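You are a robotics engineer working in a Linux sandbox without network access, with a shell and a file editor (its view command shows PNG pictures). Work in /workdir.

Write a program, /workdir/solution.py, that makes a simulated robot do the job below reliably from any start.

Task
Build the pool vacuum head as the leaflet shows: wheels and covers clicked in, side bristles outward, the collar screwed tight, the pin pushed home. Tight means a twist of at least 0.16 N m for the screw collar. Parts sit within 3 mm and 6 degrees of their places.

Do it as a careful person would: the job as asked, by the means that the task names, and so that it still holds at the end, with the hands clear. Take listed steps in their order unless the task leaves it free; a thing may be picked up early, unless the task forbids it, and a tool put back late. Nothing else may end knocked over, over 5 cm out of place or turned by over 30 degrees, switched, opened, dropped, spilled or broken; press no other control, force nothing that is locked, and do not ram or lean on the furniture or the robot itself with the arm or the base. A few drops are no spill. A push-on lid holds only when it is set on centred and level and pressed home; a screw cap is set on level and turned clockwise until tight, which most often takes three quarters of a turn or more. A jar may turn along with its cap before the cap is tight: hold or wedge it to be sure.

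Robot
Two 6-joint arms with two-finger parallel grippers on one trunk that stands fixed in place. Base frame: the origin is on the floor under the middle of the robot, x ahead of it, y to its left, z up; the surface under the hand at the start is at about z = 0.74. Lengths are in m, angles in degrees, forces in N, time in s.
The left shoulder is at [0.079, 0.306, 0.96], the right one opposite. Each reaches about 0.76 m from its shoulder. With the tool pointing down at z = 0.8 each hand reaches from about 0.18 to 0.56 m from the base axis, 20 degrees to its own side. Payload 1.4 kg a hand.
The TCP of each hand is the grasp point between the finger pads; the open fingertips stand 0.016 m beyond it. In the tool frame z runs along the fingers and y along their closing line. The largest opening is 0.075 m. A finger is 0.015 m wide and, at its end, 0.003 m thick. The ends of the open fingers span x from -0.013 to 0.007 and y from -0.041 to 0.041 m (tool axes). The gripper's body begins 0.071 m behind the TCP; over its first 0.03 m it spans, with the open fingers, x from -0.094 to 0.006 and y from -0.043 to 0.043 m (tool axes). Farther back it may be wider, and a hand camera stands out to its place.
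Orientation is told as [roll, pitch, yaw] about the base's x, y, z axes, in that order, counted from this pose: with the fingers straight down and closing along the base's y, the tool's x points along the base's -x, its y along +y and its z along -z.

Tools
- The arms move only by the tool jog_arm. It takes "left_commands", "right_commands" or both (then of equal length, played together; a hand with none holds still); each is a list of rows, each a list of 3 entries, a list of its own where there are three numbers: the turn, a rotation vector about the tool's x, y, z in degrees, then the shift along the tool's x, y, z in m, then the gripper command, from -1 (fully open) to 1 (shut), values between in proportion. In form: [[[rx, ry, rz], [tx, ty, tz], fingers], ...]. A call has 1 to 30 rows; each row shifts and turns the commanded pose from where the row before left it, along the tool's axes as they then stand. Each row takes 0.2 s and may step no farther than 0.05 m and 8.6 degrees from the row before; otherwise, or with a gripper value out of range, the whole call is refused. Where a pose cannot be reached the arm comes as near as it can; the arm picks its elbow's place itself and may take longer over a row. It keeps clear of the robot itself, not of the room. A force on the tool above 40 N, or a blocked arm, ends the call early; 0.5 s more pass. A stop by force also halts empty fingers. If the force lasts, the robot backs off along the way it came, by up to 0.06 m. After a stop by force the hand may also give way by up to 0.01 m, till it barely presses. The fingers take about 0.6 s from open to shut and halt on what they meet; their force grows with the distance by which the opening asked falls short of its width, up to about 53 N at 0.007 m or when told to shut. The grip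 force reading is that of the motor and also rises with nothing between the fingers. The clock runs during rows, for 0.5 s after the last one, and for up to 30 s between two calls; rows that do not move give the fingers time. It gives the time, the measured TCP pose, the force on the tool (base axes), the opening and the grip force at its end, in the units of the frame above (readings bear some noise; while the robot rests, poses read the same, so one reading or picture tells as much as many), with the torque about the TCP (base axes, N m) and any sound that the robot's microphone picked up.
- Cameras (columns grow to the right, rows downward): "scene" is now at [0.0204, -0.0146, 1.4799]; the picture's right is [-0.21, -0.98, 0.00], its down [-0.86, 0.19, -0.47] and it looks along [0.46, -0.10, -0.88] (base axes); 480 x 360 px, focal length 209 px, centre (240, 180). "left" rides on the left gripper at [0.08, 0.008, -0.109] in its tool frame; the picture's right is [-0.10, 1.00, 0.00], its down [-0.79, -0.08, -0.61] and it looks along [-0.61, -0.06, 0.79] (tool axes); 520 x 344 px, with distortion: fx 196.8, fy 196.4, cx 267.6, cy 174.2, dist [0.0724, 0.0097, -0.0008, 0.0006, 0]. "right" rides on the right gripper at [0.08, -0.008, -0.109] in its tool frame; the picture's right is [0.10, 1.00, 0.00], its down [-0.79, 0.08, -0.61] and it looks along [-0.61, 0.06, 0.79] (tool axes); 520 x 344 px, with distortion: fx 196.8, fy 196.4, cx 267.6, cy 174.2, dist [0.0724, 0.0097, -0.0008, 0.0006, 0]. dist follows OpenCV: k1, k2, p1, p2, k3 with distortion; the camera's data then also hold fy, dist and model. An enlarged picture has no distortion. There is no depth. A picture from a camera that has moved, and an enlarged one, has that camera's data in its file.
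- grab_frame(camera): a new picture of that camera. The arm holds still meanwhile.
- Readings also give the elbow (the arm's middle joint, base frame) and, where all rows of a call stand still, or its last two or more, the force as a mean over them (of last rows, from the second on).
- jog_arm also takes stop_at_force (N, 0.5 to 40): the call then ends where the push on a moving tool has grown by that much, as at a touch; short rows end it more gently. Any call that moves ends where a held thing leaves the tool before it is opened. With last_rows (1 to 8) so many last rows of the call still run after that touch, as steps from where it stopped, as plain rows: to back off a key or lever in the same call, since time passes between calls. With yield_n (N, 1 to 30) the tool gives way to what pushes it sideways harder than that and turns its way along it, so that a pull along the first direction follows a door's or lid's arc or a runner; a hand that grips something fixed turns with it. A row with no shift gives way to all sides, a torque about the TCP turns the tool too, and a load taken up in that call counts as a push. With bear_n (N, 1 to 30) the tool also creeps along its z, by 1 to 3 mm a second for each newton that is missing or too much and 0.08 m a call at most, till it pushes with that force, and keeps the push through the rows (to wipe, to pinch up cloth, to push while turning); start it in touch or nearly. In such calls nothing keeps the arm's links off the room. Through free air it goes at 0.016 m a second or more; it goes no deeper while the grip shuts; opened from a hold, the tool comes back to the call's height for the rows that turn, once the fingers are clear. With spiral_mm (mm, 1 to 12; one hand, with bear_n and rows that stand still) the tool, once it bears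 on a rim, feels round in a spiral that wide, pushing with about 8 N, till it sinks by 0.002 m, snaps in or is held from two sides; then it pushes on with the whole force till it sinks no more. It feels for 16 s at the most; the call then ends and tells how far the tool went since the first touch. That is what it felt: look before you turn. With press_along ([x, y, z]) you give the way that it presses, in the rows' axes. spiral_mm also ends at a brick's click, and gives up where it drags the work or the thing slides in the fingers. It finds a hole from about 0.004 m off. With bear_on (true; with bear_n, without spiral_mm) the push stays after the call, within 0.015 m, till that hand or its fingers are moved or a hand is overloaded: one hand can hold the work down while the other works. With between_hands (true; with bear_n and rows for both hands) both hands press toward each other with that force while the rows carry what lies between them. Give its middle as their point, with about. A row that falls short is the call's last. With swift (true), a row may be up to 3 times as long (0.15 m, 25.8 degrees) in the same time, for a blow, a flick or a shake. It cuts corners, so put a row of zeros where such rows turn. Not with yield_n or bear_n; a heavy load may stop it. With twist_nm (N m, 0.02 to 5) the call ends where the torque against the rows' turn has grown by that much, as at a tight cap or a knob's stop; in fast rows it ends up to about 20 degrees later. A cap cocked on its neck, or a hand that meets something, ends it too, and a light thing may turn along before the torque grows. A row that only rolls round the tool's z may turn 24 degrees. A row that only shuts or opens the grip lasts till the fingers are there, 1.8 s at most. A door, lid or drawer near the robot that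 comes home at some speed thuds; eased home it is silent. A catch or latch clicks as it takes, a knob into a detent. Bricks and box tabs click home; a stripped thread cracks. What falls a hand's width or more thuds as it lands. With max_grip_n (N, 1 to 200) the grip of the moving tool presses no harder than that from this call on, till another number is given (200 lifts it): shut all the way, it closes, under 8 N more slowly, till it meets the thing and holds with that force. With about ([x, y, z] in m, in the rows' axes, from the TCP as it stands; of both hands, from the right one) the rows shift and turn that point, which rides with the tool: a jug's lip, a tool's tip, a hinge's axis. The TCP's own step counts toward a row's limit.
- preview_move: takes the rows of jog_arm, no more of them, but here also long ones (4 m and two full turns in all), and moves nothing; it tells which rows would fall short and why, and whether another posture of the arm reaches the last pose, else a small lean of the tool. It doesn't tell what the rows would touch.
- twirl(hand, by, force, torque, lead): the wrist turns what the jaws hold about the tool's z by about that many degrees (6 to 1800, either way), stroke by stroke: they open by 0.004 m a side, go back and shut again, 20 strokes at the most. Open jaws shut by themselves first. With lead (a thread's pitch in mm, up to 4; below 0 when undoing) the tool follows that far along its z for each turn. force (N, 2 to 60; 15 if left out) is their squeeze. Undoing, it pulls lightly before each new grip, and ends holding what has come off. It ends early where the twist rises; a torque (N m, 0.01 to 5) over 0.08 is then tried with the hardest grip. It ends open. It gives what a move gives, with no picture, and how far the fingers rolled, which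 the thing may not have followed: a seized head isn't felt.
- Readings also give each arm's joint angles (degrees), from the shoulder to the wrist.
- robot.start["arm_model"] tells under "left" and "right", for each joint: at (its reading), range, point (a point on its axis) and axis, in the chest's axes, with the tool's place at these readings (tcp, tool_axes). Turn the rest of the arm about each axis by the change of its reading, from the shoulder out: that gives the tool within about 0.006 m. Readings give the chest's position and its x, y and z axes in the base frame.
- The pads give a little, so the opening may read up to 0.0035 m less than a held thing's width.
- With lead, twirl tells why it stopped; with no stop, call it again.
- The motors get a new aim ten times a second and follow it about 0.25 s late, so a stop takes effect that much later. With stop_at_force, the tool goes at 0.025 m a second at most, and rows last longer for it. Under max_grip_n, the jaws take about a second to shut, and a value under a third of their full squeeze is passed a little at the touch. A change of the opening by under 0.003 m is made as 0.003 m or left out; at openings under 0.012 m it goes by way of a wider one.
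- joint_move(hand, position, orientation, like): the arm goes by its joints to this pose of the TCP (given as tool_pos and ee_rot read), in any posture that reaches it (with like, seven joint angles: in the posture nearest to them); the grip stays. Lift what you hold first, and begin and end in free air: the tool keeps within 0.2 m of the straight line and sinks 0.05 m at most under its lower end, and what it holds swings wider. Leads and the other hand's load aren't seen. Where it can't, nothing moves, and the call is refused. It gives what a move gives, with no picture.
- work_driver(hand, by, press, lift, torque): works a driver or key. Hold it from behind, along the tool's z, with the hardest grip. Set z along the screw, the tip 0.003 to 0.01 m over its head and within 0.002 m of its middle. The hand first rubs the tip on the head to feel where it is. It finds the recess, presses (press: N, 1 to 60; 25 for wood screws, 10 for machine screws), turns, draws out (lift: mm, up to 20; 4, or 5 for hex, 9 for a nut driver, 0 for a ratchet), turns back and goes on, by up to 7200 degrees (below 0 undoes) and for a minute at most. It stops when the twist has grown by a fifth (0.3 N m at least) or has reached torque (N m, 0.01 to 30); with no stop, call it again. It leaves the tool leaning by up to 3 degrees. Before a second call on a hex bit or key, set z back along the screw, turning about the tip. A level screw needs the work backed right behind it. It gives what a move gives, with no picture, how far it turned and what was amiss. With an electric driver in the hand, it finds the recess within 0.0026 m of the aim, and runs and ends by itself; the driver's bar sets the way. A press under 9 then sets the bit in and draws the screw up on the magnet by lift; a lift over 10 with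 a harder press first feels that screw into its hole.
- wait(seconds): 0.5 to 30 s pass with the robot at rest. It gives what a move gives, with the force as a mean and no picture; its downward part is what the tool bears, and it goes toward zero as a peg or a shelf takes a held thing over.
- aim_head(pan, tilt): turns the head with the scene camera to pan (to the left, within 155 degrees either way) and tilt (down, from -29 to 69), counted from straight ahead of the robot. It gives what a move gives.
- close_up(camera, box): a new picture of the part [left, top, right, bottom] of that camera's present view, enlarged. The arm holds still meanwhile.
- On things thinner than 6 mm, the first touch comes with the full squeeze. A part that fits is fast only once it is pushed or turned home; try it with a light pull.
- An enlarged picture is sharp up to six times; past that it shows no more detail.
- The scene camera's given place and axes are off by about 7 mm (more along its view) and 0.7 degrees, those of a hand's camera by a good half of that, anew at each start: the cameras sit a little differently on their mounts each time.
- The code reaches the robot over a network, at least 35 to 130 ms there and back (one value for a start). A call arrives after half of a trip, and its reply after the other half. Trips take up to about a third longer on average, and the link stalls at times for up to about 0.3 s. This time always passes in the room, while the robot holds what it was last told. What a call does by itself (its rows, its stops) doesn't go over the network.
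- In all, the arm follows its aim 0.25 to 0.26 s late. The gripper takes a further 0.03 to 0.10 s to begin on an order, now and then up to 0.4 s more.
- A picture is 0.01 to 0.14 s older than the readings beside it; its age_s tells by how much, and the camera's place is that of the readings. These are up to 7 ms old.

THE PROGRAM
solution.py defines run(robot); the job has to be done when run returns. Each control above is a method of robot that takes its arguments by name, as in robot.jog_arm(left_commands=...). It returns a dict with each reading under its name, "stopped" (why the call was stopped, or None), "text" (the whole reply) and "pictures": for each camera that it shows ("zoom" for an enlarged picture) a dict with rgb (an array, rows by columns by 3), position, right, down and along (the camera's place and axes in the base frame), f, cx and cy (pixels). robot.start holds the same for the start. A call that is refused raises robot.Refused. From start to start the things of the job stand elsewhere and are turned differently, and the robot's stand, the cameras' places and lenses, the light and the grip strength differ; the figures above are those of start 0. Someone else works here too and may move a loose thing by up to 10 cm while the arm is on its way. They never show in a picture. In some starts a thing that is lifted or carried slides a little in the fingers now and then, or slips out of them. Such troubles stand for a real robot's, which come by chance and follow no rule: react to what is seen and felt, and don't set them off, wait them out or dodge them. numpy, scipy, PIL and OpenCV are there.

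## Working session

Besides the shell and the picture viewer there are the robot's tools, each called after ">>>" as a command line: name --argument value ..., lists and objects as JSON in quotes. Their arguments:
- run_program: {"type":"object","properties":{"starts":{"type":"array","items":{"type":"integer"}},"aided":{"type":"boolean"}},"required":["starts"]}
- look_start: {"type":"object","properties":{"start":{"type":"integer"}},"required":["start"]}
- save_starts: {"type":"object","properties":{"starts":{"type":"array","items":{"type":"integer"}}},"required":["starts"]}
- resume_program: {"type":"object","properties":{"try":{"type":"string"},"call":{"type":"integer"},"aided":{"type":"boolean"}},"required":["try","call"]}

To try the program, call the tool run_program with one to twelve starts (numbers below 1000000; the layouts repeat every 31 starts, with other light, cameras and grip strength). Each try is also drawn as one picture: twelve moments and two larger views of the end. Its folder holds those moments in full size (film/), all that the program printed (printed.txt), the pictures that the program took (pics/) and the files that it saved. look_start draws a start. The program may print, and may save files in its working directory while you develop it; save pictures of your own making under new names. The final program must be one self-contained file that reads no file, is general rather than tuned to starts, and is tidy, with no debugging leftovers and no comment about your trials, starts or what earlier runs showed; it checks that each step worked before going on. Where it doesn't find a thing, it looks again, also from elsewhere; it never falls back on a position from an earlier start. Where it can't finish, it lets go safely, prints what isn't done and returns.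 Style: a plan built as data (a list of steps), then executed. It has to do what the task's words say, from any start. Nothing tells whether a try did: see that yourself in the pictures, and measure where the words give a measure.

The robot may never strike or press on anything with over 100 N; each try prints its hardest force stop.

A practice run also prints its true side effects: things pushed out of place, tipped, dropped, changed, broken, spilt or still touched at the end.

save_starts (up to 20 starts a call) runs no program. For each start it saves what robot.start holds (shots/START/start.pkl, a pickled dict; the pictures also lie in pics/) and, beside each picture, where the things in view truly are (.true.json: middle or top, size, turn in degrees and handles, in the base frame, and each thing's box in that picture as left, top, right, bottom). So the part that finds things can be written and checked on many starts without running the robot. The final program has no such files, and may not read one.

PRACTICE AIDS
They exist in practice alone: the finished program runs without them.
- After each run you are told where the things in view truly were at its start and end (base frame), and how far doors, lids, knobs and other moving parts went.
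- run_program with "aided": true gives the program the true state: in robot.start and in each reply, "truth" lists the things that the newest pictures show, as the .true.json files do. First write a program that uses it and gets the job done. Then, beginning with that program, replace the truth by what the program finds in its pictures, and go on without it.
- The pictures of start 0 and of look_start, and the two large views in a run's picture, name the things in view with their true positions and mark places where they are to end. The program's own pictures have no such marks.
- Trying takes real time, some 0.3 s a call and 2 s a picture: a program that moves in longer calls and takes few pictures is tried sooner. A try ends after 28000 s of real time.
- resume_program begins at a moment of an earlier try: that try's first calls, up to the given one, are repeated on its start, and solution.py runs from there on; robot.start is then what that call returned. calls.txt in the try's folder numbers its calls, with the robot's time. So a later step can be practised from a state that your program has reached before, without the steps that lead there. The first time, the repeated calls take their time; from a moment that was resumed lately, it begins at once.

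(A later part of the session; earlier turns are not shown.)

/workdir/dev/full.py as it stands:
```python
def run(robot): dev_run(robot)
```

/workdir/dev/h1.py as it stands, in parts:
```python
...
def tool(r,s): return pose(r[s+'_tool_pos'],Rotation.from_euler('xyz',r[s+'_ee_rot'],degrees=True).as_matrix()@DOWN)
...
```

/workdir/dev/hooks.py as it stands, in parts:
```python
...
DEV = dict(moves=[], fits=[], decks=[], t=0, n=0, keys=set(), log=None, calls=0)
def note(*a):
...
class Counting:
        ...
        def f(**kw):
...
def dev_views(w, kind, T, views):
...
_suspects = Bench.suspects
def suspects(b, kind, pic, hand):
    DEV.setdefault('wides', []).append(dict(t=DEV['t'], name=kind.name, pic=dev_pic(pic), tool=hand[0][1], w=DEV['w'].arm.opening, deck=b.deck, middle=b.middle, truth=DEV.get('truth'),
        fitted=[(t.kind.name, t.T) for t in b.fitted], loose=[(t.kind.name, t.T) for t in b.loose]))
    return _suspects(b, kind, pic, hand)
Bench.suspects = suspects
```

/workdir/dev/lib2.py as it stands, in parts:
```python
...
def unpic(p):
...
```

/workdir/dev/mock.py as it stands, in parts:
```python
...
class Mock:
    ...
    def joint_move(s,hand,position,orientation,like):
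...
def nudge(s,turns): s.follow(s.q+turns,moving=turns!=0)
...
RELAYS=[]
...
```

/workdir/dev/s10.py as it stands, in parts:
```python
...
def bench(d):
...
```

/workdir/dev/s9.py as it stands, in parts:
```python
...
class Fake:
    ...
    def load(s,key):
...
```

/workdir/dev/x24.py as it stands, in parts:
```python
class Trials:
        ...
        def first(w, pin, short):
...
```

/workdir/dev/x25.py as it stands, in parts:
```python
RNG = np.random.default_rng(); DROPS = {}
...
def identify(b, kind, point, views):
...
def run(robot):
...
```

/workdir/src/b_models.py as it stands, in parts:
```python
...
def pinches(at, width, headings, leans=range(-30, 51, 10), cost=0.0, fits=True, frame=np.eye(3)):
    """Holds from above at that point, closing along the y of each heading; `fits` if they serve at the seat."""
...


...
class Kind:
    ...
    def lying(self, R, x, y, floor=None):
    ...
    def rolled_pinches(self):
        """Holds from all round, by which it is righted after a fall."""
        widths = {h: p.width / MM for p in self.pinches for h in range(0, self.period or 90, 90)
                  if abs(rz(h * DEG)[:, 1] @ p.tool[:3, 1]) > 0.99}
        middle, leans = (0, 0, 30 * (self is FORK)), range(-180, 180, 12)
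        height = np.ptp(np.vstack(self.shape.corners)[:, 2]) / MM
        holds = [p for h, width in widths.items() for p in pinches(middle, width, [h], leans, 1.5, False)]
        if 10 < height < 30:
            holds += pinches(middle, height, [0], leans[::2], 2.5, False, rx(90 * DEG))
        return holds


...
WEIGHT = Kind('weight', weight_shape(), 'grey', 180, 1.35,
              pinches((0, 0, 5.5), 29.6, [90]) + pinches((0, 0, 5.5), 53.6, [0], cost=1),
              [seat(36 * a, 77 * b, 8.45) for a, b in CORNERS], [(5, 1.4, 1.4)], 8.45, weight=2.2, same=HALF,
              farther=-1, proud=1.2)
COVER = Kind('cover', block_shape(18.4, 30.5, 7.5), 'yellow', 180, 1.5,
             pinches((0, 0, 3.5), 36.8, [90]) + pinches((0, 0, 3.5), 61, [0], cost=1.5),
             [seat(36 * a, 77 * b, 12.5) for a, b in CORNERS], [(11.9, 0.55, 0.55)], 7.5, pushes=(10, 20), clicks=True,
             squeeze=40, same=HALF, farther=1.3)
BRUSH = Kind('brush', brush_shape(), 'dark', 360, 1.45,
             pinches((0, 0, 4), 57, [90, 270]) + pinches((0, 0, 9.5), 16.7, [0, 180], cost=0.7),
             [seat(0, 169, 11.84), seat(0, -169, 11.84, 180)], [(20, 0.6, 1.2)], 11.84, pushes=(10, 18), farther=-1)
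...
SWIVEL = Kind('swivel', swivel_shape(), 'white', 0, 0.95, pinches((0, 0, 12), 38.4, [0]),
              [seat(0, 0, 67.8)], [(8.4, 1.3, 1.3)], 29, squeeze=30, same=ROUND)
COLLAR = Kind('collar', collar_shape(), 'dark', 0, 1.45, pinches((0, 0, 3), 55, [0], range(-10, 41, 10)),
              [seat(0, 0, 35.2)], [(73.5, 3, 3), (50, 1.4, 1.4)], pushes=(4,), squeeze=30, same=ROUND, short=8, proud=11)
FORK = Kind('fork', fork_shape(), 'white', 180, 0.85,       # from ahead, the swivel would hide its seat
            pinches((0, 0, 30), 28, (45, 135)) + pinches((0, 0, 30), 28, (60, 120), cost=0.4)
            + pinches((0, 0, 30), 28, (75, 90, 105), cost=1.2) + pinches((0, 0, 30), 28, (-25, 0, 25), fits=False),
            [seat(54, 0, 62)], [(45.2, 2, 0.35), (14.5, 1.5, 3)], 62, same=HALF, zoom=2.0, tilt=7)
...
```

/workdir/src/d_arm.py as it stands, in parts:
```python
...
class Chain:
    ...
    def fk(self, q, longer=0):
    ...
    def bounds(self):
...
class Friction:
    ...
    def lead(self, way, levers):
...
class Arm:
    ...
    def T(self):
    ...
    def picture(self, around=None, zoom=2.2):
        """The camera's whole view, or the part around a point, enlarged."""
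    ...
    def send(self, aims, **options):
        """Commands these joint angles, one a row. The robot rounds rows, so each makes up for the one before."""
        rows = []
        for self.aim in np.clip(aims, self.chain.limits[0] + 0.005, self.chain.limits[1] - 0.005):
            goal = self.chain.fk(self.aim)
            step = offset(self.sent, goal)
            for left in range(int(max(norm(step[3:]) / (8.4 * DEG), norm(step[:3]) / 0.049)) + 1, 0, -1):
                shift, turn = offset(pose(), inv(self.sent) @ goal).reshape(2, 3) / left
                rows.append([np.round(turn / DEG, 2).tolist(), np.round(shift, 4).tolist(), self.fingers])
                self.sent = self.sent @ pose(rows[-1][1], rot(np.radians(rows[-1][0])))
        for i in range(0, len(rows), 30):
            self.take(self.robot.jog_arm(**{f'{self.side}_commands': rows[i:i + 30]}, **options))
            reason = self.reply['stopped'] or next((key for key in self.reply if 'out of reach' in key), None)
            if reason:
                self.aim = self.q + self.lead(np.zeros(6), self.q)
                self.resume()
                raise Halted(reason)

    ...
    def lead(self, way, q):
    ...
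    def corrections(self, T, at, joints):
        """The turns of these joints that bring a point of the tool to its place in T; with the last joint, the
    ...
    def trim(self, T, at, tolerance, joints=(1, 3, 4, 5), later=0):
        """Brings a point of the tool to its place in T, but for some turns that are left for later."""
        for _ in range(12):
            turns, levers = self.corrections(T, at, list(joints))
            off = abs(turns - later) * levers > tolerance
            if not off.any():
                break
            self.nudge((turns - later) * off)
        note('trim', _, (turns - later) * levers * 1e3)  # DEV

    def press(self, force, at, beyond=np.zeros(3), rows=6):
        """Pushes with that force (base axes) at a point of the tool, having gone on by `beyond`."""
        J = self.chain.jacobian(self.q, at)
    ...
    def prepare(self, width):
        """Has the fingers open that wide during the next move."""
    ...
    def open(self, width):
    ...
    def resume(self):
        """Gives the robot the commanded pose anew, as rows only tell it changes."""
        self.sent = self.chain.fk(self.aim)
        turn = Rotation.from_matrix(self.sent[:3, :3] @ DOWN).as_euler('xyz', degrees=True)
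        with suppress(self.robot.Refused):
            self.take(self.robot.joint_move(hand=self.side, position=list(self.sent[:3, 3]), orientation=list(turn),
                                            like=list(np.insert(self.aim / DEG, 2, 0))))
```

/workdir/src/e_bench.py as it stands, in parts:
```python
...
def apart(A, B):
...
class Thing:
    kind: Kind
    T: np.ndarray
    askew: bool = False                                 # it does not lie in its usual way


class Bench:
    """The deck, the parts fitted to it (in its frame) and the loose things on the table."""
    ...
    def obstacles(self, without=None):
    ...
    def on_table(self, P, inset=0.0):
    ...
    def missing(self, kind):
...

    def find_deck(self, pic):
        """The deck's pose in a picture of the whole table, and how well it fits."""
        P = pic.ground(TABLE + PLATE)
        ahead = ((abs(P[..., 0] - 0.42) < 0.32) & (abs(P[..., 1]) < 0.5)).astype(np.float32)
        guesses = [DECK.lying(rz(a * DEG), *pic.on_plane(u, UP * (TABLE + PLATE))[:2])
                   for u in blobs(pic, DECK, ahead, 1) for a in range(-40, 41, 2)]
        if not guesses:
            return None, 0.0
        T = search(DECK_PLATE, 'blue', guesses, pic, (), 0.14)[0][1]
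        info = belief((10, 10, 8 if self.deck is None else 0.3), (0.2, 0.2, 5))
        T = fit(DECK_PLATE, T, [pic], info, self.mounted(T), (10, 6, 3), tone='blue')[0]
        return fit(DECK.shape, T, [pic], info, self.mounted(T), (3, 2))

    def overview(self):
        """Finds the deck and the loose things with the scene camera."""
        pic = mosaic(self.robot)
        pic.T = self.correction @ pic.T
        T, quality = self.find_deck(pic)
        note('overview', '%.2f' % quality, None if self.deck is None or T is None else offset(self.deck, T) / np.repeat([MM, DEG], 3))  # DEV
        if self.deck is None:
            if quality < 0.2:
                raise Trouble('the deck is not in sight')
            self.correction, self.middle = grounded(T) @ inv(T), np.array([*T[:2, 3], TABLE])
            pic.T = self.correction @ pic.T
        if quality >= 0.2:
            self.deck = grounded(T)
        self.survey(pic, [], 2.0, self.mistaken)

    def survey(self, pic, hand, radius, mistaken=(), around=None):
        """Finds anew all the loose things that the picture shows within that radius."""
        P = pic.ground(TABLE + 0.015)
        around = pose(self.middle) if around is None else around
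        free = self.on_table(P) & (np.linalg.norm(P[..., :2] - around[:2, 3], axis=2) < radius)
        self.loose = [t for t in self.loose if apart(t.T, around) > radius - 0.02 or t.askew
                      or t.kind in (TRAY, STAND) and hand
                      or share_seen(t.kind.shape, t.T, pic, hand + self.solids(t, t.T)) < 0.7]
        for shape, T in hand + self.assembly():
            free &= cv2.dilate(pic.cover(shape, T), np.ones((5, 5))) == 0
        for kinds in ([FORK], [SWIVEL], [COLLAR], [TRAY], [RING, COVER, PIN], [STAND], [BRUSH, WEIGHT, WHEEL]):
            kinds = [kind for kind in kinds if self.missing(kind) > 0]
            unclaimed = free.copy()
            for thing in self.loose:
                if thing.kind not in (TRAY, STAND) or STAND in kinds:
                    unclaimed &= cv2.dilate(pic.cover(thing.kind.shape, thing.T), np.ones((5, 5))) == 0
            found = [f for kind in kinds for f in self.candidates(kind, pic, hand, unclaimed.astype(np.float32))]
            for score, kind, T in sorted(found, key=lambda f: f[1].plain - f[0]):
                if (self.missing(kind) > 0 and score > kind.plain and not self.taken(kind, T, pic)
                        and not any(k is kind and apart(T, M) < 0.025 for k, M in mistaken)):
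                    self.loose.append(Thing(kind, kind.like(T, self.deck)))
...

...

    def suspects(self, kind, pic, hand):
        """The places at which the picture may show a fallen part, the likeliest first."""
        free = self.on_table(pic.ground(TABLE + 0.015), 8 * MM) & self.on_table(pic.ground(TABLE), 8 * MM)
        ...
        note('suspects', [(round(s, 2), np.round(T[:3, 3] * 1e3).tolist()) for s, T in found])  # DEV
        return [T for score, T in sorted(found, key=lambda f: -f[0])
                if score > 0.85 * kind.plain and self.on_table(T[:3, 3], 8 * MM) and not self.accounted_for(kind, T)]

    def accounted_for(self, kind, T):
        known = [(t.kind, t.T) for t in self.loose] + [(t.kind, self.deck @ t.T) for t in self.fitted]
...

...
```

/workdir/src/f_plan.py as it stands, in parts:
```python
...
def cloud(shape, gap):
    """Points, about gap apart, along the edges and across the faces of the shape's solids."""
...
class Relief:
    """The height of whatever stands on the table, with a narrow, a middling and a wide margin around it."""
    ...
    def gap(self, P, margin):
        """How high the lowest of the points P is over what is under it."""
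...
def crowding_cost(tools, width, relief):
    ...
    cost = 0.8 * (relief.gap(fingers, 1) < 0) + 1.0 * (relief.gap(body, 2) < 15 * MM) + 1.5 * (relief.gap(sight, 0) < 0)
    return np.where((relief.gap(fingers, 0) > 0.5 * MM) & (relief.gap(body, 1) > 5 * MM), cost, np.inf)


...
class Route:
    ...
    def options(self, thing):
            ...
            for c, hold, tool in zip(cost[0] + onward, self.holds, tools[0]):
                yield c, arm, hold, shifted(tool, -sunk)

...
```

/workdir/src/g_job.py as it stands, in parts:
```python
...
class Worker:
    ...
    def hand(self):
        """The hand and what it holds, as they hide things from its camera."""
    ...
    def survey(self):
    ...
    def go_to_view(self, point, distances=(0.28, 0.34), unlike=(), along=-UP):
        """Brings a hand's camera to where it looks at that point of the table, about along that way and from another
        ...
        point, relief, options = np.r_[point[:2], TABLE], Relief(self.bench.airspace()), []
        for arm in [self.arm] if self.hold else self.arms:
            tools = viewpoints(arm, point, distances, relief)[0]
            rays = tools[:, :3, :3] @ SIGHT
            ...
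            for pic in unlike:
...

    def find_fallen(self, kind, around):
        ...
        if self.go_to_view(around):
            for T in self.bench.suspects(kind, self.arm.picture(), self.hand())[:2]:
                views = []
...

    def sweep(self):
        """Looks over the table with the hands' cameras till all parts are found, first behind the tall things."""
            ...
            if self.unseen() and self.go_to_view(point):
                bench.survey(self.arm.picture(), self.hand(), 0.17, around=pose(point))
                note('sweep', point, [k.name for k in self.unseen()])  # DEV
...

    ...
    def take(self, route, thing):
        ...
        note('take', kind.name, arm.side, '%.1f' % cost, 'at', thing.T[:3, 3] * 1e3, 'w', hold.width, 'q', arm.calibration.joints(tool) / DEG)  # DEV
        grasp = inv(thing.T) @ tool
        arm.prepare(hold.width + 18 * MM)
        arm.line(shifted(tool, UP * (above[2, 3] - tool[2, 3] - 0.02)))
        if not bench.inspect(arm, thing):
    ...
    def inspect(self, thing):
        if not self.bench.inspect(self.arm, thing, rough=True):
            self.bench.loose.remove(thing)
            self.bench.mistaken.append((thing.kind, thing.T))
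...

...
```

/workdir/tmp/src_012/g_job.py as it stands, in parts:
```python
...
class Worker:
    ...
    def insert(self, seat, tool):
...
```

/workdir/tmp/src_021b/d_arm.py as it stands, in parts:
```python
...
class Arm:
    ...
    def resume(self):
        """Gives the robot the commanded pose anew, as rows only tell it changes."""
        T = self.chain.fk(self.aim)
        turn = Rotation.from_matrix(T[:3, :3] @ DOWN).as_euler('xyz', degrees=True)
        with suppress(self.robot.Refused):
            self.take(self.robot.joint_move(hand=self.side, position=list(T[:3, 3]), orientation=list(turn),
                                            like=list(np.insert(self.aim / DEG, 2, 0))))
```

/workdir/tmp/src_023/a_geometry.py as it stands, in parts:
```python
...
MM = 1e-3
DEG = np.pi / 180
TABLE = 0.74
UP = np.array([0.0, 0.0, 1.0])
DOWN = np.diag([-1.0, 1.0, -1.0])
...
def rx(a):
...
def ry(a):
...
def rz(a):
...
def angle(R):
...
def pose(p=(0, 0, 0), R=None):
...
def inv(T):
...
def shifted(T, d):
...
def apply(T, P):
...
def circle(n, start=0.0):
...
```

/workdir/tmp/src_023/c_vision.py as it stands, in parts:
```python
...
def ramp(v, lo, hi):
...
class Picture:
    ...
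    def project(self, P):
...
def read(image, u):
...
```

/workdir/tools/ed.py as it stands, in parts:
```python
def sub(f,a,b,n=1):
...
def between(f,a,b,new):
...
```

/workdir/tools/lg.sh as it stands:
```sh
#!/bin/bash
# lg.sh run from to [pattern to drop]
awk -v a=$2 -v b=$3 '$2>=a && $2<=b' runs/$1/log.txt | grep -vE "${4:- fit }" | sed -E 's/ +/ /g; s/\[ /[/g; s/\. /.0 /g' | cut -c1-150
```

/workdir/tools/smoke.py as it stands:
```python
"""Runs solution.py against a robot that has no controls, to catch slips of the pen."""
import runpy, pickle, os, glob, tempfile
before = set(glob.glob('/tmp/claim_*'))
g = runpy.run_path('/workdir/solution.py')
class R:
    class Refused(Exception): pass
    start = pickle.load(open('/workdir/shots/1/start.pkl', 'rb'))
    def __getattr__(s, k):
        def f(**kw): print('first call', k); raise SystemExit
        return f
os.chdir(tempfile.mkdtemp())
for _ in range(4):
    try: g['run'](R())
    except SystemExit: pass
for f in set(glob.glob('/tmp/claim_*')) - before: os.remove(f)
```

```bash
cd /workdir; tools/lg.sh 026_start157 741 1010 "trim|fit .* deck|fit .* held|standing" | cut -c1-170 | head -44; ls runs/026_start157/ov | grep -E "collar" | head -30 | tr '\n' ' '
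```

```text
 374 741 DROP collar False [446.4 -101.8 840.3] tilt 23
 377 747 TROUBLE Lost('the collar has slipped out of the fingers') 
 382 755 suspects [(1.49, [530.0, -120.0, 750.0]), (1.72, [311.0, -74.0, 787.0]), (1.23, [405.0, -185.0, 789.0]), (1.18, [328.0, -223.0, 790.0]), (2.0
 395 781 fit 87 fallen collar 0.65 [446.5 199.6 790.5]
 395 781 fit 88 fallen collar 0.65 [446.5 199.6 790.5]
 395 781 fit 89 fallen collar 0.65 [446.5 199.6 790.5]
 395 781 IDENT collar False [436.7 198.8 769.3] up [0.0, 0.0, 1.0] [{'name': 'vacuum head deck', 'centre': [0.345, -0.07, 0.771], 'size': [0.36, 0.15,
 410 812 fit 90 fallen collar 0.79 [329.0 -163.6 768.5]
 410 812 fit 91 fallen collar 0.79 [329.0 -163.6 768.5]
 410 812 fit 92 fallen collar 0.79 [329.0 -163.6 768.5]
 410 812 IDENT collar False [343.9 -156.2 787.2] up [0.0, 0.0, 1.0] [{'name': 'vacuum head deck', 'centre': [0.345, -0.07, 0.771], 'size': [0.36, 0.15
 422 826 overview 0.53 [-0.3 -0.1 0.1 -0.3 -0.2 -0.2]
 428 857 fit 93 inspect collar [1.67, 0.38] [530.4 -115.9 752.1]
 428 857 take collar right 1.5 at [530.4 -115.9 752.1] w 0.055 q [29.5 61.8 59.5 55.6 90.0 -73.0 ]
 430 859 fit 94 inspect collar [1.87, 0.44] [530.2 -115.7 752.1]
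 432 862 fit 95 inspect collar [1.68, 0.38] [529.9 -115.7 751.9]
 433 864 grip 54.6 55.0 26.8
 435 866 held 0.41 [-0.3 0.1 0.1 -0.3 -0.1 -0.4] w 54.6
 435 866 place True [362.2 -84.5 812.3] q [46.8 30.3 105.2 41.6 90.0 -70.4]
 445 879 GATE 73.5 aim [0.0 0.] passed
 452 887 GATE 50 aim [0.0 0.] passed
 455 892 press 4 [0.4 -0.6 8.5]
 460 897 fit 110 seated collar 0.49 [362.1 -85.4 805.7]
 460 897 SEATED collar 0.49 0.52 [-0.7 -0.6 14.5 0.4 0.6 -0.0 ] [-0.7 -0.7 15.0 ] 
 460 897 TROUBLE Trouble('the collar is not in its seat') 
 467 908 fit 111 inspect collar [1.84, 0.49] [362.2 -85.8 806.3]
 467 908 take collar right 3.0 at [362.2 -85.8 806.3] w 0.055 q [46.6 29.0 105.1 42.7 89.5 -70.7]
 469 910 fit 112 inspect collar [1.83, 0.52] [362.1 -85.9 806.3]
 471 913 fit 113 inspect collar [1.81, 0.48] [362.2 -85.8 806.2]
 472 915 grip 54.6 55.0 27.9
 474 917 held 0.44 [-0.1 0.2 0.3 -0.0 0.0 0.4] w 54.6
 474 917 place True [362.6 -84.6 814.9] q [46.9 27.6 108.8 40.1 89.9 -85.3]
 484 929 GATE 73.5 aim [0.0 0.] passed
 491 937 GATE 50 aim [0.0 0.] passed
 494 942 press 4 [2.1 2.0 8.7]
 499 947 fit 128 seated collar 0.41 [362.4 -85.4 805.0 ]
 499 947 SEATED collar 0.41 0.47 [-0.4 -0.5 13.9 0.9 0.2 0.0 ] [-0.2 -1.1 15.2] 
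 499 947 TROUBLE Trouble('the collar is not in its seat') 
 506 961 fit 129 inspect collar [1.92, 0.52] [361.8 -85.9 806.6]
 506 961 take collar right 2.9 at [361.8 -85.9 806.6] w 0.055 q [41.6 13.4 131.4 2.6 96.1 13.8]
 508 964 fit 130 inspect collar [1.91, 0.48] [362.5 -86.4 806.2]
 510 967 fit 131 inspect collar [1.8, 0.43] [362.3 -86.4 806.0 ]
 511 970 grip 54.9 55.0 28.5
 513 972 held 0.40 [0.2 -0.0 -2.6 -0.5 -2.1 -0.6] w 54.9
083_inspect_collar.jpg 084_inspect_collar.jpg 085_inspect_collar.jpg 086_held_collar.jpg 087_fallen_collar.jpg 088_fallen_collar.jpg 089_fallen_collar.jpg 090_fallen_collar.jpg 091_fallen_collar.jpg 092_fallen_collar.jpg 093_inspect_collar.jpg 094_inspect_collar.jpg 095_inspect_collar.jpg 096_held_collar.jpg 098_held_collar.jpg 100_held_collar.jpg 102_held_collar.jpg 104_held_collar.jpg 106_held_collar.jpg 108_held_collar.jpg 110_seated_collar.jpg 111_inspect_collar.jpg 112_inspect_collar.jpg 113_inspect_collar.jpg 114_held_collar.jpg 116_held_collar.jpg 118_held_collar.jpg 120_held_collar.jpg 122_held_collar.jpg 124_held_collar.jpg 
```

```bash
cd /workdir; tools/lg.sh 026_start157 534 700 "trim|fit .* deck|fit .* held|standing" | cut -c1-150 | head -24; echo; tools/lg.sh 026_start166 343 670 "fit .* deck|fit .* held|standing|inspect|trim" | cut -c1-150 | head -40; cat dev/mockd.py | head -50
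```

```text
 259 534 fit 60 fallen swivel 1.62 [494.0 14.9 759.6]
 259 534 fit 61 fallen swivel 1.62 [494.0 14.9 759.6]
 259 534 fit 62 fallen swivel 1.62 [494.0 14.9 759.6]
 259 534 IDENT swivel True [494.0 14.9 759.6] up [0.11, -0.99, -0.03] [{'name': 'vacuum head deck', 'centre': [0.345, -0.07, 0.771], 'size': [0.36, 0.
 267 569 fit 63 inspect swivel [1.63, 0.41] [494.0 15.1 758.7]
 267 569 take swivel left 15.7 at [494.0 15.1 758.7] w 0.0384 q [28.4 62.5 57.4 52.5 85.0 32.0 ]
 269 572 fit 64 inspect swivel [1.61, 0.47] [493.1 14.7 760.1]
 271 574 fit 65 inspect swivel [1.05, 0.41] [493.2 15.1 759.5]
 276 582 grip 37.8 38.4 27.5
 278 584 held 0.46 [-0.1 0.2 -0.7 -0.6 2.2 -1.0 ] w 37.8
 278 584 place False [408.3 241.3 772.0 ] q [3.4 30.0 117.2 34.3 96.5 94.9]
 291 607 fit 68 inspect swivel [1.85, 0.46] [402.6 241.7 761.5]
 291 607 take swivel left 4.5 at [402.6 241.7 761.5] w 0.0384 q [-20.6 48.1 107.3 42.6 51.0 65.2]
 293 609 fit 69 inspect swivel [1.7, 0.47] [402.5 241.2 765.0 ]
 295 612 fit 70 inspect swivel [1.52, 0.45] [402.5 241.8 764.0 ]
 308 632 TROUBLE Trouble('something holds the hand back') 
 314 639 fit 71 inspect swivel [1.99, 0.5] [415.3 241.3 764.6]
 314 639 take swivel left 4.6 at [415.3 241.3 764.6] w 0.0384 q [-20.6 48.0 107.1 40.9 49.3 69.1]
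 316 642 fit 72 inspect swivel [1.76, 0.52] [415.4 241.0 764.4]
 318 645 fit 73 inspect swivel [1.56, 0.48] [415.4 241.1 763.0 ]
 330 664 grip 36.4 38.4 26.6
 332 666 held 0.51 [-0.1 0.2 0.2 -0.7 0.7 -0.3] w 36.4
 332 666 place True [357.6 -80.2 843.9] q [53.1 22.2 125.6 -17.8 93.9 8.3]
 349 692 GATE 8.4 aim [0.0 0.] passed

 154 343 fit 32 fallen weight 1.82 [257.9 -74.2 746.3]
 154 343 fit 33 fallen weight 1.82 [257.9 -74.2 746.3]
 154 343 fit 34 fallen weight 1.82 [257.9 -74.2 746.3]
 154 343 IDENT weight True [257.9 -74.2 746.3] up [-0.01, 0.01, -1.0] [{'name': 'vacuum head deck', 'centre': [0.382, 0.036, 0.771], 'size': [0.36, 0.
 161 372 take weight right 35.0 at [259.4 -74.0 747.2] w 0.0296 q [49.0 35.3 113.1 33.6 85.9 -14.5]
 167 380 grip 29.6 29.6 50.0
 169 382 held 0.54 [0.3 0.0 -0.1 0.9 -0.0 0.5] w 29.6
 169 382 place False [347.8 -334.5 760.0 ] q [2.6 25.0 131.6 23.8 88.3 -90.6]
 173 393 held 0.67 [0.6 -0.1 -1.6 0.8 2.3 0.5] w 29.6
 184 413 take weight right 25.0 at [348.6 -335.3 743.5] w 0.0296 q [-29.8 52.2 104.0 52.0 58.9 52.0 ]
 201 437 TROUBLE Trouble('something holds the hand back') 
 207 447 take weight right 25.0 at [348.6 -334.9 741.8] w 0.0296 q [-29.7 52.6 103.7 52.0 58.9 52.0 ]
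 224 472 TROUBLE Trouble('something holds the hand back') 
 230 483 take weight right 24.9 at [348.6 -335.7 742.4] w 0.0296 q [-29.9 51.0 105.9 49.5 58.8 51.7]
 247 509 TROUBLE Trouble('something holds the hand back') 
 253 520 take weight right 25.0 at [348.7 -335.9 742.4] w 0.0296 q [-30.2 51.6 105.4 49.9 58.2 51.2]
 270 551 TROUBLE Trouble('something holds the hand back') 
 282 572 take weight right 29.6 at [355.1 -336.4 748.0 ] w 0.0536 q [-10.5 17.4 152.2 -19.7 77.9 -15.0 ]
 289 584 grip 53.6 53.6 50.6
 291 587 held 0.71 [-2.8 -0.1 3.1 0.7 0.0 0.5] w 53.6
 291 587 place False [384.0 -413.6 768.4] q [2.5 38.8 119.9 25.6 120.2 -90.7]
 295 602 held 0.65 [-2.0 0.4 3.4 -0.5 -1.4 -0.2] w 53.6
 304 617 take weight right 14.7 at [384.9 -413.7 750.5] w 0.0536 q [-37.5 57.8 86.1 60.6 59.9 42.3]
 310 626 grip 53.6 53.6 49.9
 312 628 held 0.62 [-0.0 0.0 -0.2 -1.4 -0.1 -0.8] w 53.6
 312 628 place False [395.9 -415.7 762.1] q [-6.4 33.7 119.3 23.5 128.0 77.9]
 316 637 held 0.77 [0.1 -0.0 1.5 -0.3 0.1 -0.2] w 53.6
 326 655 take weight right 0.0 at [395.8 -419.7 747.5] w 0.0296 q [-17.1 42.1 98.8 40.7 88.4 -18.4]
 331 662 grip 29.6 29.6 50.4
 333 664 held 0.59 [0.3 0.1 -0.7 -0.1 0.0 -0.1] w 29.6
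 333 664 place True [350.1 -46.9 781.3] q [45.3 43.9 90.5 47.1 87.6 -48.0 ]
 335 670 DROP weight False [370.9 -219.4 796.9] tilt 5
import sys,re
x=open(sys.argv.pop(1)).read(); s=open('mock.py').read()
x='DEV={"t":0}\n'+x[:x.index('def run(robot)')].replace("note('DROP',","R.width=0; DEV['T']=w.kind.lying(rz(RNG.random()*7)@[np.eye(3),ry(90*DEG)][RNG.integers(2) if w.kind in (WEIGHT,COVER,SWIVEL,COLLAR,FORK) else 0],*T[:2,3],.036*deck); note('DROP',")+'''
DROPS.update(weight=2,cover=1,wheel=1,brush=1,swivel=1,fork=1,pin=1,collar=1,ring=1); SEATINGS[FORK]=ForkTrials
Bench.suspects=lambda b,*a:[DEV['T']]
Bench.identify=lambda b,k,p,v:(note('VIEWS',[round(np.degrees(np.arccos(unit(a[0].T[:3,3]-p)@unit(c[0].T[:3,3]-p)))) for a,c in zip(v,v[1:]+v[:1])]),b.loose.append(Thing(k,DEV['T'],True)),True)[2]
'''
s=s.replace("for st in map(int","exec(%r,lib2.__dict__)\nfor st in map(int"%x).replace("t0=time.time(); R.width=.05","t0=time.time(); R.width=.05; lib2.R=R")
exec(s)
```

```bash
cd /workdir; grep -E "suspects|IDENT|sweep|overview|survey" runs/026_start159/log.txt | awk '$2>715 && $2<1102' | sed -E 's/ +/ /g; s/\.0([],])/\1/g' | cut -c1-230; cd dev; cat > /tmp/a.py <<'EOF'
from lib2 import *
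D=pickle.load(open('../runs/026_start159/data.pkl','rb'))
W=[d for d in D['wides'] if d['name']=='brush'][:2]
ims=[]
for d in W:
    p=unpic(d['pic']); im=p.rgb.copy(); u=p.project(np.array([.617,-.168,.768])); cv2.circle(im,tuple(u.astype(int)),25,(255,0,0),1); ims.append(im); print(d['t'],u)
cv2.imwrite('../tmp/m.png',cv2.resize(np.hstack(ims),None,fx=1.4,fy=1.4)[...,::-1])
EOF
PYTHONPATH=.:$PYTHONPATH python /tmp/a.py
```

```text
 355 735 suspects [(1.96, [608, -159, 771]), (2.33, [573, 147, 764]), (1.17, [494, -177, 789]), (2.04, [422, -177, 791]), (1.48, [491, -110, 794]), (1.72, [419, -117, 786])]
 371 806 IDENT brush False [573.2 146.5 764.2] up [0, 0, 1] [{'name': 'vacuum head deck', 'centre': [0.452, -0.036, 0.771], 'size': [0.36, 0.15, 0.063], 'yaw': -90, 'tilt': 0, 'foot_top_z': [0.74, 0.803]}]
 384 855 IDENT brush False [ 421.6 -177.2 791.5] up [0, 0, 1] [{'name': 'vacuum head deck', 'centre': [0.452, -0.036, 0.771], 'size': [0.36, 0.15, 0.063], 'yaw': -90, 'tilt': 0, 'foot_top_z': [0.74, 0.803]}]
 396 884 overview 0.48 [ 1.5 2. 0.8 0.1 -0.3 0.1]
 400 907 sweep [ 0.6 -0.2 0.8] ['brush']
 403 912 sweep [ 0.6 -0.2 0.7] ['brush']
 407 924 sweep [ 0.6 -0.4 0.7] ['brush']
 410 929 sweep [ 0.4 -0.5 0.7] ['brush']
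 413 934 sweep [ 0.4 -0.3 0.7] ['brush']
 417 944 sweep [ 0.6 -0. 0.7] []
735.3 [164.87  80.86]
```

View /workdir/tmp/m.png

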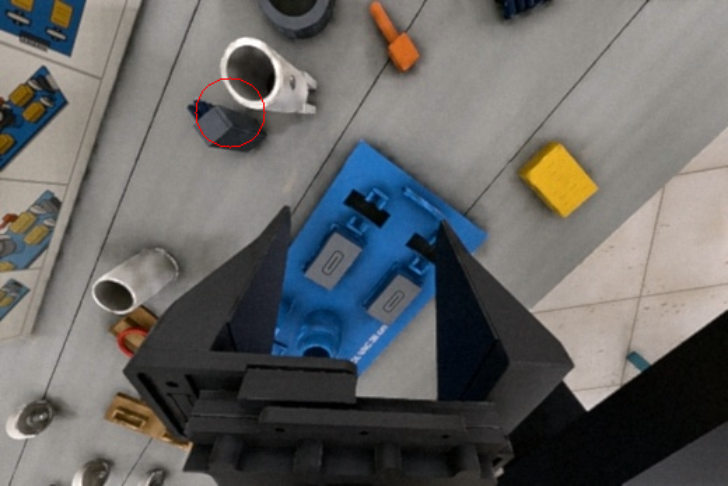

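```bash
cd /workdir; cp -r src tmp/src_026; cat > /tmp/e2.py <<'EOF'
from ed import *
# arm: halts and trims
sub(D, """            reason = self.reply['stopped'] or next((key for key in self.reply if 'out of reach' in key), None)
            if reason:
                self.aim = self.q + self.lead(np.zeros(6), self.q)
                self.resume()
""", """            warnings = (key for key in self.reply if 'out of reach' in key or 'leant on' in key)
            reason = self.reply['stopped'] or next(warnings, None)
            if reason:
                self.sent = self.chain.fk(self.q)
                self.aim = np.clip(self.q + self.lead(np.zeros(6), self.q), *self.chain.bounds())
                self.resume()
""")
between(D, "        self.sent = self.chain.fk(self.aim)\n        turn = Rotation", None, """        T = self.chain.fk(self.aim)
        turn = Rotation.from_matrix(T[:3, :3] @ DOWN).as_euler('xyz', degrees=True)
        with suppress(self.robot.Refused):
            self.take(self.robot.joint_move(hand=self.side, position=list(T[:3, 3]), orientation=list(turn),
                                            like=list(np.insert(self.aim / DEG, 2, 0))))
            self.sent = T
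""")
between(D, '''        """Brings a point of the tool to its place in T, but for''', "        note('trim'", '''        """Brings a point of the tool to its place in T, but for some turns that are left for later.
        It leaves off if the point stays far from there, as when the hand is caught."""
        limit = np.inf
        for _ in range(12):
            turns, levers = self.corrections(T, at, list(joints))
            misses = abs(turns - later) * levers
            if (misses <= tolerance).all() or misses.max() > limit:
                break
            self.nudge((turns - later) * (misses > tolerance))
            limit = max(15 * MM, 0.8 * misses.max())
''')
# plan: the hand's body keeps off the table; failed holds are not repeated
sub(F, """    return np.where((relief.gap(fingers, 0) > 0.5 * MM) & (relief.gap(body, 1) > 5 * MM), cost, np.inf)""",
 """    clear = (relief.gap(fingers, 0) > 0.5 * MM) & (relief.gap(body, 1) > 5 * MM)
    return np.where(clear & (body[..., 2].min(-1) > TABLE + 15 * MM), cost, np.inf)""")
sub(F, """                yield c, arm, hold, shifted(tool, -sunk)""",
 """                repeats = sum(angle(R.T @ tool[:3, :3]) < 15 * DEG for R in thing.tried)
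                yield c + 3 * repeats, arm, hold, shifted(tool, -sunk)""")
sub(E, """    askew: bool = False                                 # it does not lie in its usual way
""", """    askew: bool = False                                 # it does not lie in its usual way
    tried: tuple = ()                                   # the hand's attitudes in which it has been reached for
""")
sub(G, """        grasp = inv(thing.T) @ tool
        arm.prepare(hold.width + 18 * MM)
""", """        grasp, thing.tried = inv(thing.T) @ tool, (*thing.tried, tool[:3, :3])
        arm.prepare(hold.width + 18 * MM)
""")
sub(G, """        if not self.bench.inspect(self.arm, thing, rough=True):
            self.bench.loose.remove(thing)""", """        if len(thing.tried) > 3 or not self.bench.inspect(self.arm, thing, rough=True):
            self.bench.loose.remove(thing)""")
# bench: mistakes are remembered
sub(E, "        self.survey(pic, [], 2.0, self.mistaken)", "        self.survey(pic, [], pose(self.middle), 2.0)")
sub(E, "def survey(self, pic, hand, radius, mistaken=(), around=None):", "def survey(self, pic, hand, around, radius):")
sub(E, "        around = pose(self.middle) if around is None else around\n", "")
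sub(E, """                        and not any(k is kind and apart(T, M) < 0.025 for k, M in mistaken)):""",
 """                        and self.mistakes(kind, T) < (2 if hand else 1)):""")
sub(E, """    def find_deck(self, pic):""", '''    def mistakes(self, kind, T):
        """How often such a part was taken to be about there, and then was not."""
        return sum(k is kind and apart(T, M) < 0.025 for k, M in self.mistaken)

    def find_deck(self, pic):''')
sub(G, "bench.survey(self.arm.picture(), self.hand(), 0.17, around=pose(point))", "bench.survey(self.arm.picture(), self.hand(), pose(point), 0.17)")
sub(E, """    def suspects(self, kind, pic, hand):
        \"\"\"The places at which the picture may show a fallen part, the likeliest first.\"\"\"""",
 """    def suspects(self, kind, pic, hand, around):
        \"\"\"The places at which the picture may show a part that fell about there, the likeliest first.\"\"\"""")
between(E, "        return [T for score, T in sorted(found, key=lambda f: -f[0])", "    def accounted_for", """        found.sort(key=lambda f: 3 * apart(f[1], around) + 0.5 * self.mistakes(kind, f[1]) - f[0])
        return [T for score, T in found if score > 0.85 * kind.plain and self.on_table(T[:3, 3], 8 * MM)
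                and not self.accounted_for(kind, T) and self.mistakes(kind, T) < 2]

""")
between(G, "            for T in self.bench.suspects(kind, self.arm.picture(), self.hand())[:2]:", "    def sweep", """            for T in self.bench.suspects(kind, self.arm.picture(), self.hand(), pose(around))[:3]:
                views = []
                for _ in range(3):
                    if self.go_to_view(T[:3, 3], (0.21, 0.25, 0.3), [wide for wide, _ in views]):
                        views.append((self.arm.picture(), self.arm.picture(T[:3, 3], 2.8)))
                dev_views(self, kind, T, views)  # DEV
                if views and self.bench.identify(kind, T[:3, 3], views):
                    return
                self.bench.mistaken.append((kind, T))

""")
sub(G, """        for arm in [self.arm] if self.hold else self.arms:
            tools = viewpoints""", """        distances = (0.31, 0.34, 0.37) if self.bench.missing(FORK) else distances
        for arm in [self.arm] if self.hold else self.arms:
            tools = viewpoints""")
sub(B, """            holds += pinches(middle, height, [0], leans[::2], 2.5, False, rx(90 * DEG))
""", """            outward = np.maximum(0, abs(self.shape.corners[0]).max(0) - 8 * MM)
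            holds += [replace(p, tool=shifted(p.tool, -p.tool[:3, 2] * outward))
                      for p in pinches(middle, height, [0], leans[::2], 2.5, False, rx(90 * DEG))]
""")
sub('/workdir/dev/hooks.py', "def suspects(b, kind, pic, hand):", "def suspects(b, kind, pic, hand, around):")
sub('/workdir/dev/hooks.py', "return _suspects(b, kind, pic, hand)", "return _suspects(b, kind, pic, hand, around)")
EOF
cd tools; PYTHONPATH=. python /tmp/e2.py; cd ..; grep -n "survey(" src/*.py dev/hooks.py dev/mock.py; sed -n 1,30p src/a_geometry.py
```

```text
src/e_bench.py:125:        self.survey(pic, [], pose(self.middle), 2.0)
src/e_bench.py:127:    def survey(self, pic, hand, around, radius):
src/g_job.py:64:    def survey(self):
src/g_job.py:162:                bench.survey(self.arm.picture(), self.hand(), pose(point), 0.17)
src/g_job.py:284:        self.survey()
src/h_steps.py:9:        self.survey()
src/h_steps.py:180:            self.survey()
from contextlib import suppress
from dataclasses import dataclass, replace
from functools import lru_cache

import cv2
import numpy as np
from scipy.optimize import least_squares
from scipy.spatial import ConvexHull
from scipy.spatial.transform import Rotation
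from scipy.special import ndtr

MM = 1e-3
DEG = np.pi / 180
TABLE = 0.74
UP = np.array([0.0, 0.0, 1.0])
DOWN = np.diag([-1.0, 1.0, -1.0])


# ---------------------------------------------------------------- geometry

def rot(v):
    """The rotation matrix of a rotation vector."""
    a = np.sqrt(v[0] ** 2 + v[1] ** 2 + v[2] ** 2) + 1e-12
    K = np.array([[0, -v[2], v[1]], [v[2], 0, -v[0]], [-v[1], v[0], 0]]) / a
    return np.eye(3) + np.sin(a) * K + (1 - np.cos(a)) * K @ K


def rx(a):
    return rot((a, 0, 0))
```

```bash
cd /workdir/dev; cat > mockd.py <<'EOF'
"""mockd.py layouts...: the mock with parts that are dropped and come to lie on any face."""
import sys,re
x=open('x25.py').read(); s=open('mock.py').read()
x='DEV={"t":0}\n'+x[:x.index('def run(robot)')].replace("note('DROP',","R.width=0; DEV['T']=fall(w,T); note('DROP',")+'''
def fall(w,T):
    k,b=w.kind,w.bench; rel=Relief(b.obstacles()); pts=cloud(k.shape,6*MM)
    faces=[np.eye(3),ry(90*DEG),rx(90*DEG),rx(180*DEG)] if k in (WEIGHT,COVER,BRUSH) else [ry(90*DEG),rx(90*DEG)] if k in (SWIVEL,FORK) else [np.eye(3),ry(90*DEG)] if k is COLLAR else k.rests
    i=RNG.integers(len(faces))
    for n in range(999):
        L=k.lying(rz(RNG.random()*7)@faces[i],*(T[:2,3]+RNG.normal(0,.02+n/4000,2)),0); P=apply(L,pts); g=-rel.gap(P,0)
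        if g<.022 and b.on_table(L[:3,3],.03): break
    RELAYS.append('DROP-%s%d%s'%(k.name,i,'D'*int(g>.001))); return shifted(L,UP*g)
Bench.suspects=lambda b,*a:[DEV['T']]
Bench.identify=lambda b,k,p,v:(b.loose.append(Thing(k,DEV['T'],True)),True)[1]
'''
s=s.replace("for st in map(int","lib2.RELAYS=RELAYS; exec(%r,lib2.__dict__)\nfor st in map(int"%x).replace("t0=time.time(); R.width=.05","t0=time.time(); R.width=.05; lib2.R=R; lib2.DROPS.update(eval(os.environ.get('DR','dict(weight=4,fork=1)')))")
exec(s)
EOF
(OMP_NUM_THREADS=1 timeout 560 python mockd.py 31 32 33 34 35 > ../tmp/mockA.txt 2>&1 &) ; OMP_NUM_THREADS=1 timeout 560 python mockd.py 41 42 43 44 45 > ../tmp/mockB.txt 2>&1; sleep 5; cat ../tmp/mockA.txt ../tmp/mockB.txt | grep -v "slipped" | uniq -c | cut -c1-330
```

```text
      1 31 calls 724 time 1921 cpu 60 relays wheel wheel wheel DROP-weight0D DROP-weight1 weight weight DROP-weight1D weight DROP-weight1D weight weight cover fork-leeway[17, 26, 28] DROP-fork1D fork fork fork-leeway[16, 26, 28] pin pinview[8, -128, 221]
      1 32 calls 650 time 1701 cpu 43 relays DROP-weight3D weight weight DROP-weight0D DROP-weight2D weight weight DROP-weight2D weight weight fork-leeway[10, 20, 22] DROP-fork1D fork fork-leeway[27, 37, 39] pin pinview[8, -129, 221]
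      1 33 calls 686 time 1845 cpu 55 relays wheel DROP-weight2D weight DROP-weight2D weight weight DROP-weight1 weight DROP-weight1 weight cover fork-leeway[29, 39, 41] DROP-fork0D fork fork fork-leeway[29, 39, 41] pin pinview[8, -128, 221]
      1 34 calls 691 time 1849 cpu 47 relays DROP-weight1D weight DROP-weight2D DROP-weight1D weight DROP-weight1 weight weight weight brush brush fork-leeway[32, 41, 42] DROP-fork0D fork fork fork-leeway[24, 34, 36] pinview[9, -143, 214]
      1 41 calls 737 time 1950 cpu 66 relays wheel wheel wheel DROP-weight2D weight DROP-weight3D weight weight DROP-weight3D weight weight DROP-weight0 weight PULL-cover PULL-cover fork ASIDE(264,-156) brush fork-leeway[21, 31, 33] DROP-fork0D fork fork fork-leeway[21, 30, 33] pin pinview[8, -128, 221]
      1 42 calls 644 time 1702 cpu 44 relays DROP-weight2 weight DROP-weight2 weight DROP-weight3D weight weight DROP-weight2D weight weight fork-leeway[29, 39, 41] DROP-fork0 fork fork fork-leeway[22, 32, 34] pinview[10, -143, 214]
      1 43 calls 682 time 1806 cpu 52 relays wheel wheel DROP-weight2 weight DROP-weight2D weight weight DROP-weight1D weight weight DROP-weight1D weight weight fork-leeway[26, 35, 38] DROP-fork0 fork fork-leeway[26, 35, 38] pin pinview[8, -128, 221]
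      1 44 calls 624 time 1654 cpu 42 relays DROP-weight2 weight DROP-weight2 weight DROP-weight2D weight DROP-weight0D fork-leeway[24, 34, 36] DROP-fork1D fork fork fork-leeway[24, 34, 36] pin pinview[9, -128, 222]
      1 45 calls 684 time 1802 cpu 45 relays wheel wheel DROP-weight2 weight DROP-weight1 weight DROP-weight0D DROP-weight3D weight weight weight weight cover fork-leeway[26, 35, 37] DROP-fork1 fork fork fork-leeway[25, 35, 37] pinview[8, -128, 221]
```

```bash
cd /workdir/dev; pkill -f mockd.py; (OMP_NUM_THREADS=1 python mock.py 31 32 33 34 35 36 37 38 39 40 > ../tmp/mockA.txt 2>&1 &) ; OMP_NUM_THREADS=1 timeout 570 python mock.py 41 42 43 44 45 46 47 48 49 50 > ../tmp/mockB.txt 2>&1; cat ../tmp/mockA.txt ../tmp/mockB.txt | sed -E 's/pinview.*//; s/fork-leeway\[[^]]*\]//; s/missing \[[^]]*\] [0-9]+//' | cut -c1-160
```

```text
31  calls 542 time 1421 cpu 48 relays wheel wheel wheel cover  pin 
32  calls 474 time 1230 cpu 29 relays  pin 
33  calls 503 time 1322 cpu 37 relays wheel cover  pin 
34  calls 511 time 1347 cpu 28 relays weight brush brush  
35  calls 536 time 1396 cpu 44 relays wheel wheel brush brush fork ASIDE(372,-598)  
36  calls 525 time 1358 cpu 46 relays PULL-weight brush fork ASIDE(612,-418) brush  
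37  calls 502 time 1332 cpu 30 relays cover brush  pin 
38  calls 489 time 1257 cpu 26 relays PULL-weight brush  
39  calls 514 time 1340 cpu 26 relays PULL-weight cover brush  pin 
40  calls 496 time 1292 cpu 24 relays brush  pin 
41  calls 578 time 1509 cpu 53 relays wheel wheel wheel weight PULL-cover PULL-cover fork ASIDE(264,-156) brush  pin 
42  calls 484 time 1255 cpu 28 relays weight  
43  calls 508 time 1331 cpu 30 relays wheel wheel weight  pin 
44  calls 478 time 1240 cpu 27 relays  pin 
45  calls 529 time 1375 cpu 33 relays wheel wheel weight weight cover  
46  calls 457 time 1200 cpu 27 relays  
47  calls 488 time 1286 cpu 38 relays brush  PULL-pin 
48  calls 484 time 1260 cpu 32 relays wheel  
49  calls 524 time 1374 cpu 30 relays fork ASIDE(540,-454) brush  pin 
50  calls 553 time 1475 cpu 52 relays wheel PULL-wheel wheel weight fork ASIDE(300,-84)  PULL-pin PULL-pin 
```

```bash
cd /workdir; cat > /tmp/e3.py <<'EOF'
from ed import *
between(F, "    cost = 0.8 * (relief.gap(fingers, 1) < 0)", "def hold_costs", """    cost = 0.8 * (relief.gap(fingers, 1) < 0) + 1.0 * (relief.gap(body, 2) < 15 * MM) + 1.5 * (relief.gap(sight, 0) < 0)
    cost += 8 * ramp(body[..., 2].min(-1) - TABLE, 18 * MM, 5 * MM)
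    return np.where((relief.gap(fingers, 0) > 0.5 * MM) & (relief.gap(body, 1) > 5 * MM), cost, np.inf)


""")
EOF
cd tools; PYTHONPATH=. python /tmp/e3.py; cd ../dev; sed -n 5,7p ../src/c_vision.py; (OMP_NUM_THREADS=1 python mock.py 36 38 39 > ../tmp/mockA.txt 2>&1 &) ; OMP_NUM_THREADS=1 timeout 570 python mock.py 41 50 47 > ../tmp/mockB.txt 2>&1; sleep 10; cat ../tmp/mockA.txt ../tmp/mockB.txt | sed -E 's/pinview.*//; s/fork-leeway\[[^]]*\]//; s/missing \[[^]]*\] [0-9]+//' | cut -c1-160; cd ..; grep -h " pull " runs/02[01]*/log.txt | cut -c1-120; grep -l " pull " runs/0*/log.txt
```

```text
def ramp(v, lo, hi):
    return np.clip((v - lo) / (hi - lo), 0, 1)

36  calls 518 time 1335 cpu 36 relays brush fork ASIDE(612,-418) brush  
38  calls 485 time 1239 cpu 36 relays brush  
39  calls 514 time 1340 cpu 29 relays PULL-weight cover brush  pin 
41  calls 561 time 1471 cpu 56 relays wheel wheel wheel weight PULL-cover brush  pin 
50  calls 544 time 1449 cpu 41 relays wheel wheel weight fork ASIDE(300,-84)  PULL-pin PULL-pin 
47  calls 488 time 1286 cpu 27 relays brush  PULL-pin 
 880  1279 pull right [ 574.5 -355.5  744.3] [ 583.  -363.4  766.2] [-59.9  36.2  -0. ] [-12.1  54.5  78.1  29.5  88.9  
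 992  1375 pull right [ 679.8 -228.6  746.8] [ 684.9 -221.2  767.1] [-59.6 -36.7  -0. ] [ 4.5 72.1 48.4 28.9 89.9 87. ]
 498   780 pull left [727.  322.4 748.7] [747.6 339.1 765.2] [-62.4 -31.7  -0. ] [-7.7 78.2 53.6 -4.3 86.6 89.1]
 852  1380 pull right [ 760.6 -510.4  747.3] [ 771.9 -513.8  762.9] [-67.   20.1  -0. ] [-21.2  85.6  36.1  -2.2  87.3  
 875  1435 pull right [ 752.4 -511.3  747.5] [ 771.8 -517.2  763.1] [-67.   20.4  -0. ] [-13.1  85.9  35.6  -2.3  94.2 -
1647  2722 pull right [ 676.9 -209.1  746.3] [ 685.7 -207.8  766.7] [-69.3 -10.2  -0. ] [ 3.6 72.3 47.6 29.3 88.6 85.3]
1387  2333 pull right [ 651.5 -409.8  744.7] [ 660.2 -411.4  766. ] [-68.8  12.8  -0. ] [ -5.5  70.9  47.6  35.9  93.1 -
1410  2375 pull right [ 570.3 -400.2  748.3] [ 580.4 -402.2  770.2] [-68.7  13.5  -0. ] [-15.5  54.4  77.3  29.1  89.6  
runs/019_start63/log.txt
runs/019_start78/log.txt
runs/019_start81/log.txt
runs/020_start63/log.txt
runs/020_start78/log.txt
runs/021_start101/log.txt
runs/021_start103/log.txt
runs/021_start109/log.txt
runs/021_start112/log.txt
runs/024_start127/log.txt
```

```bash
cd /workdir; python tools/build.py dev/full.py; python tools/smoke.py
```

```text
2651 lines
first call joint_move
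first call joint_move
first call joint_move
first call joint_move
```

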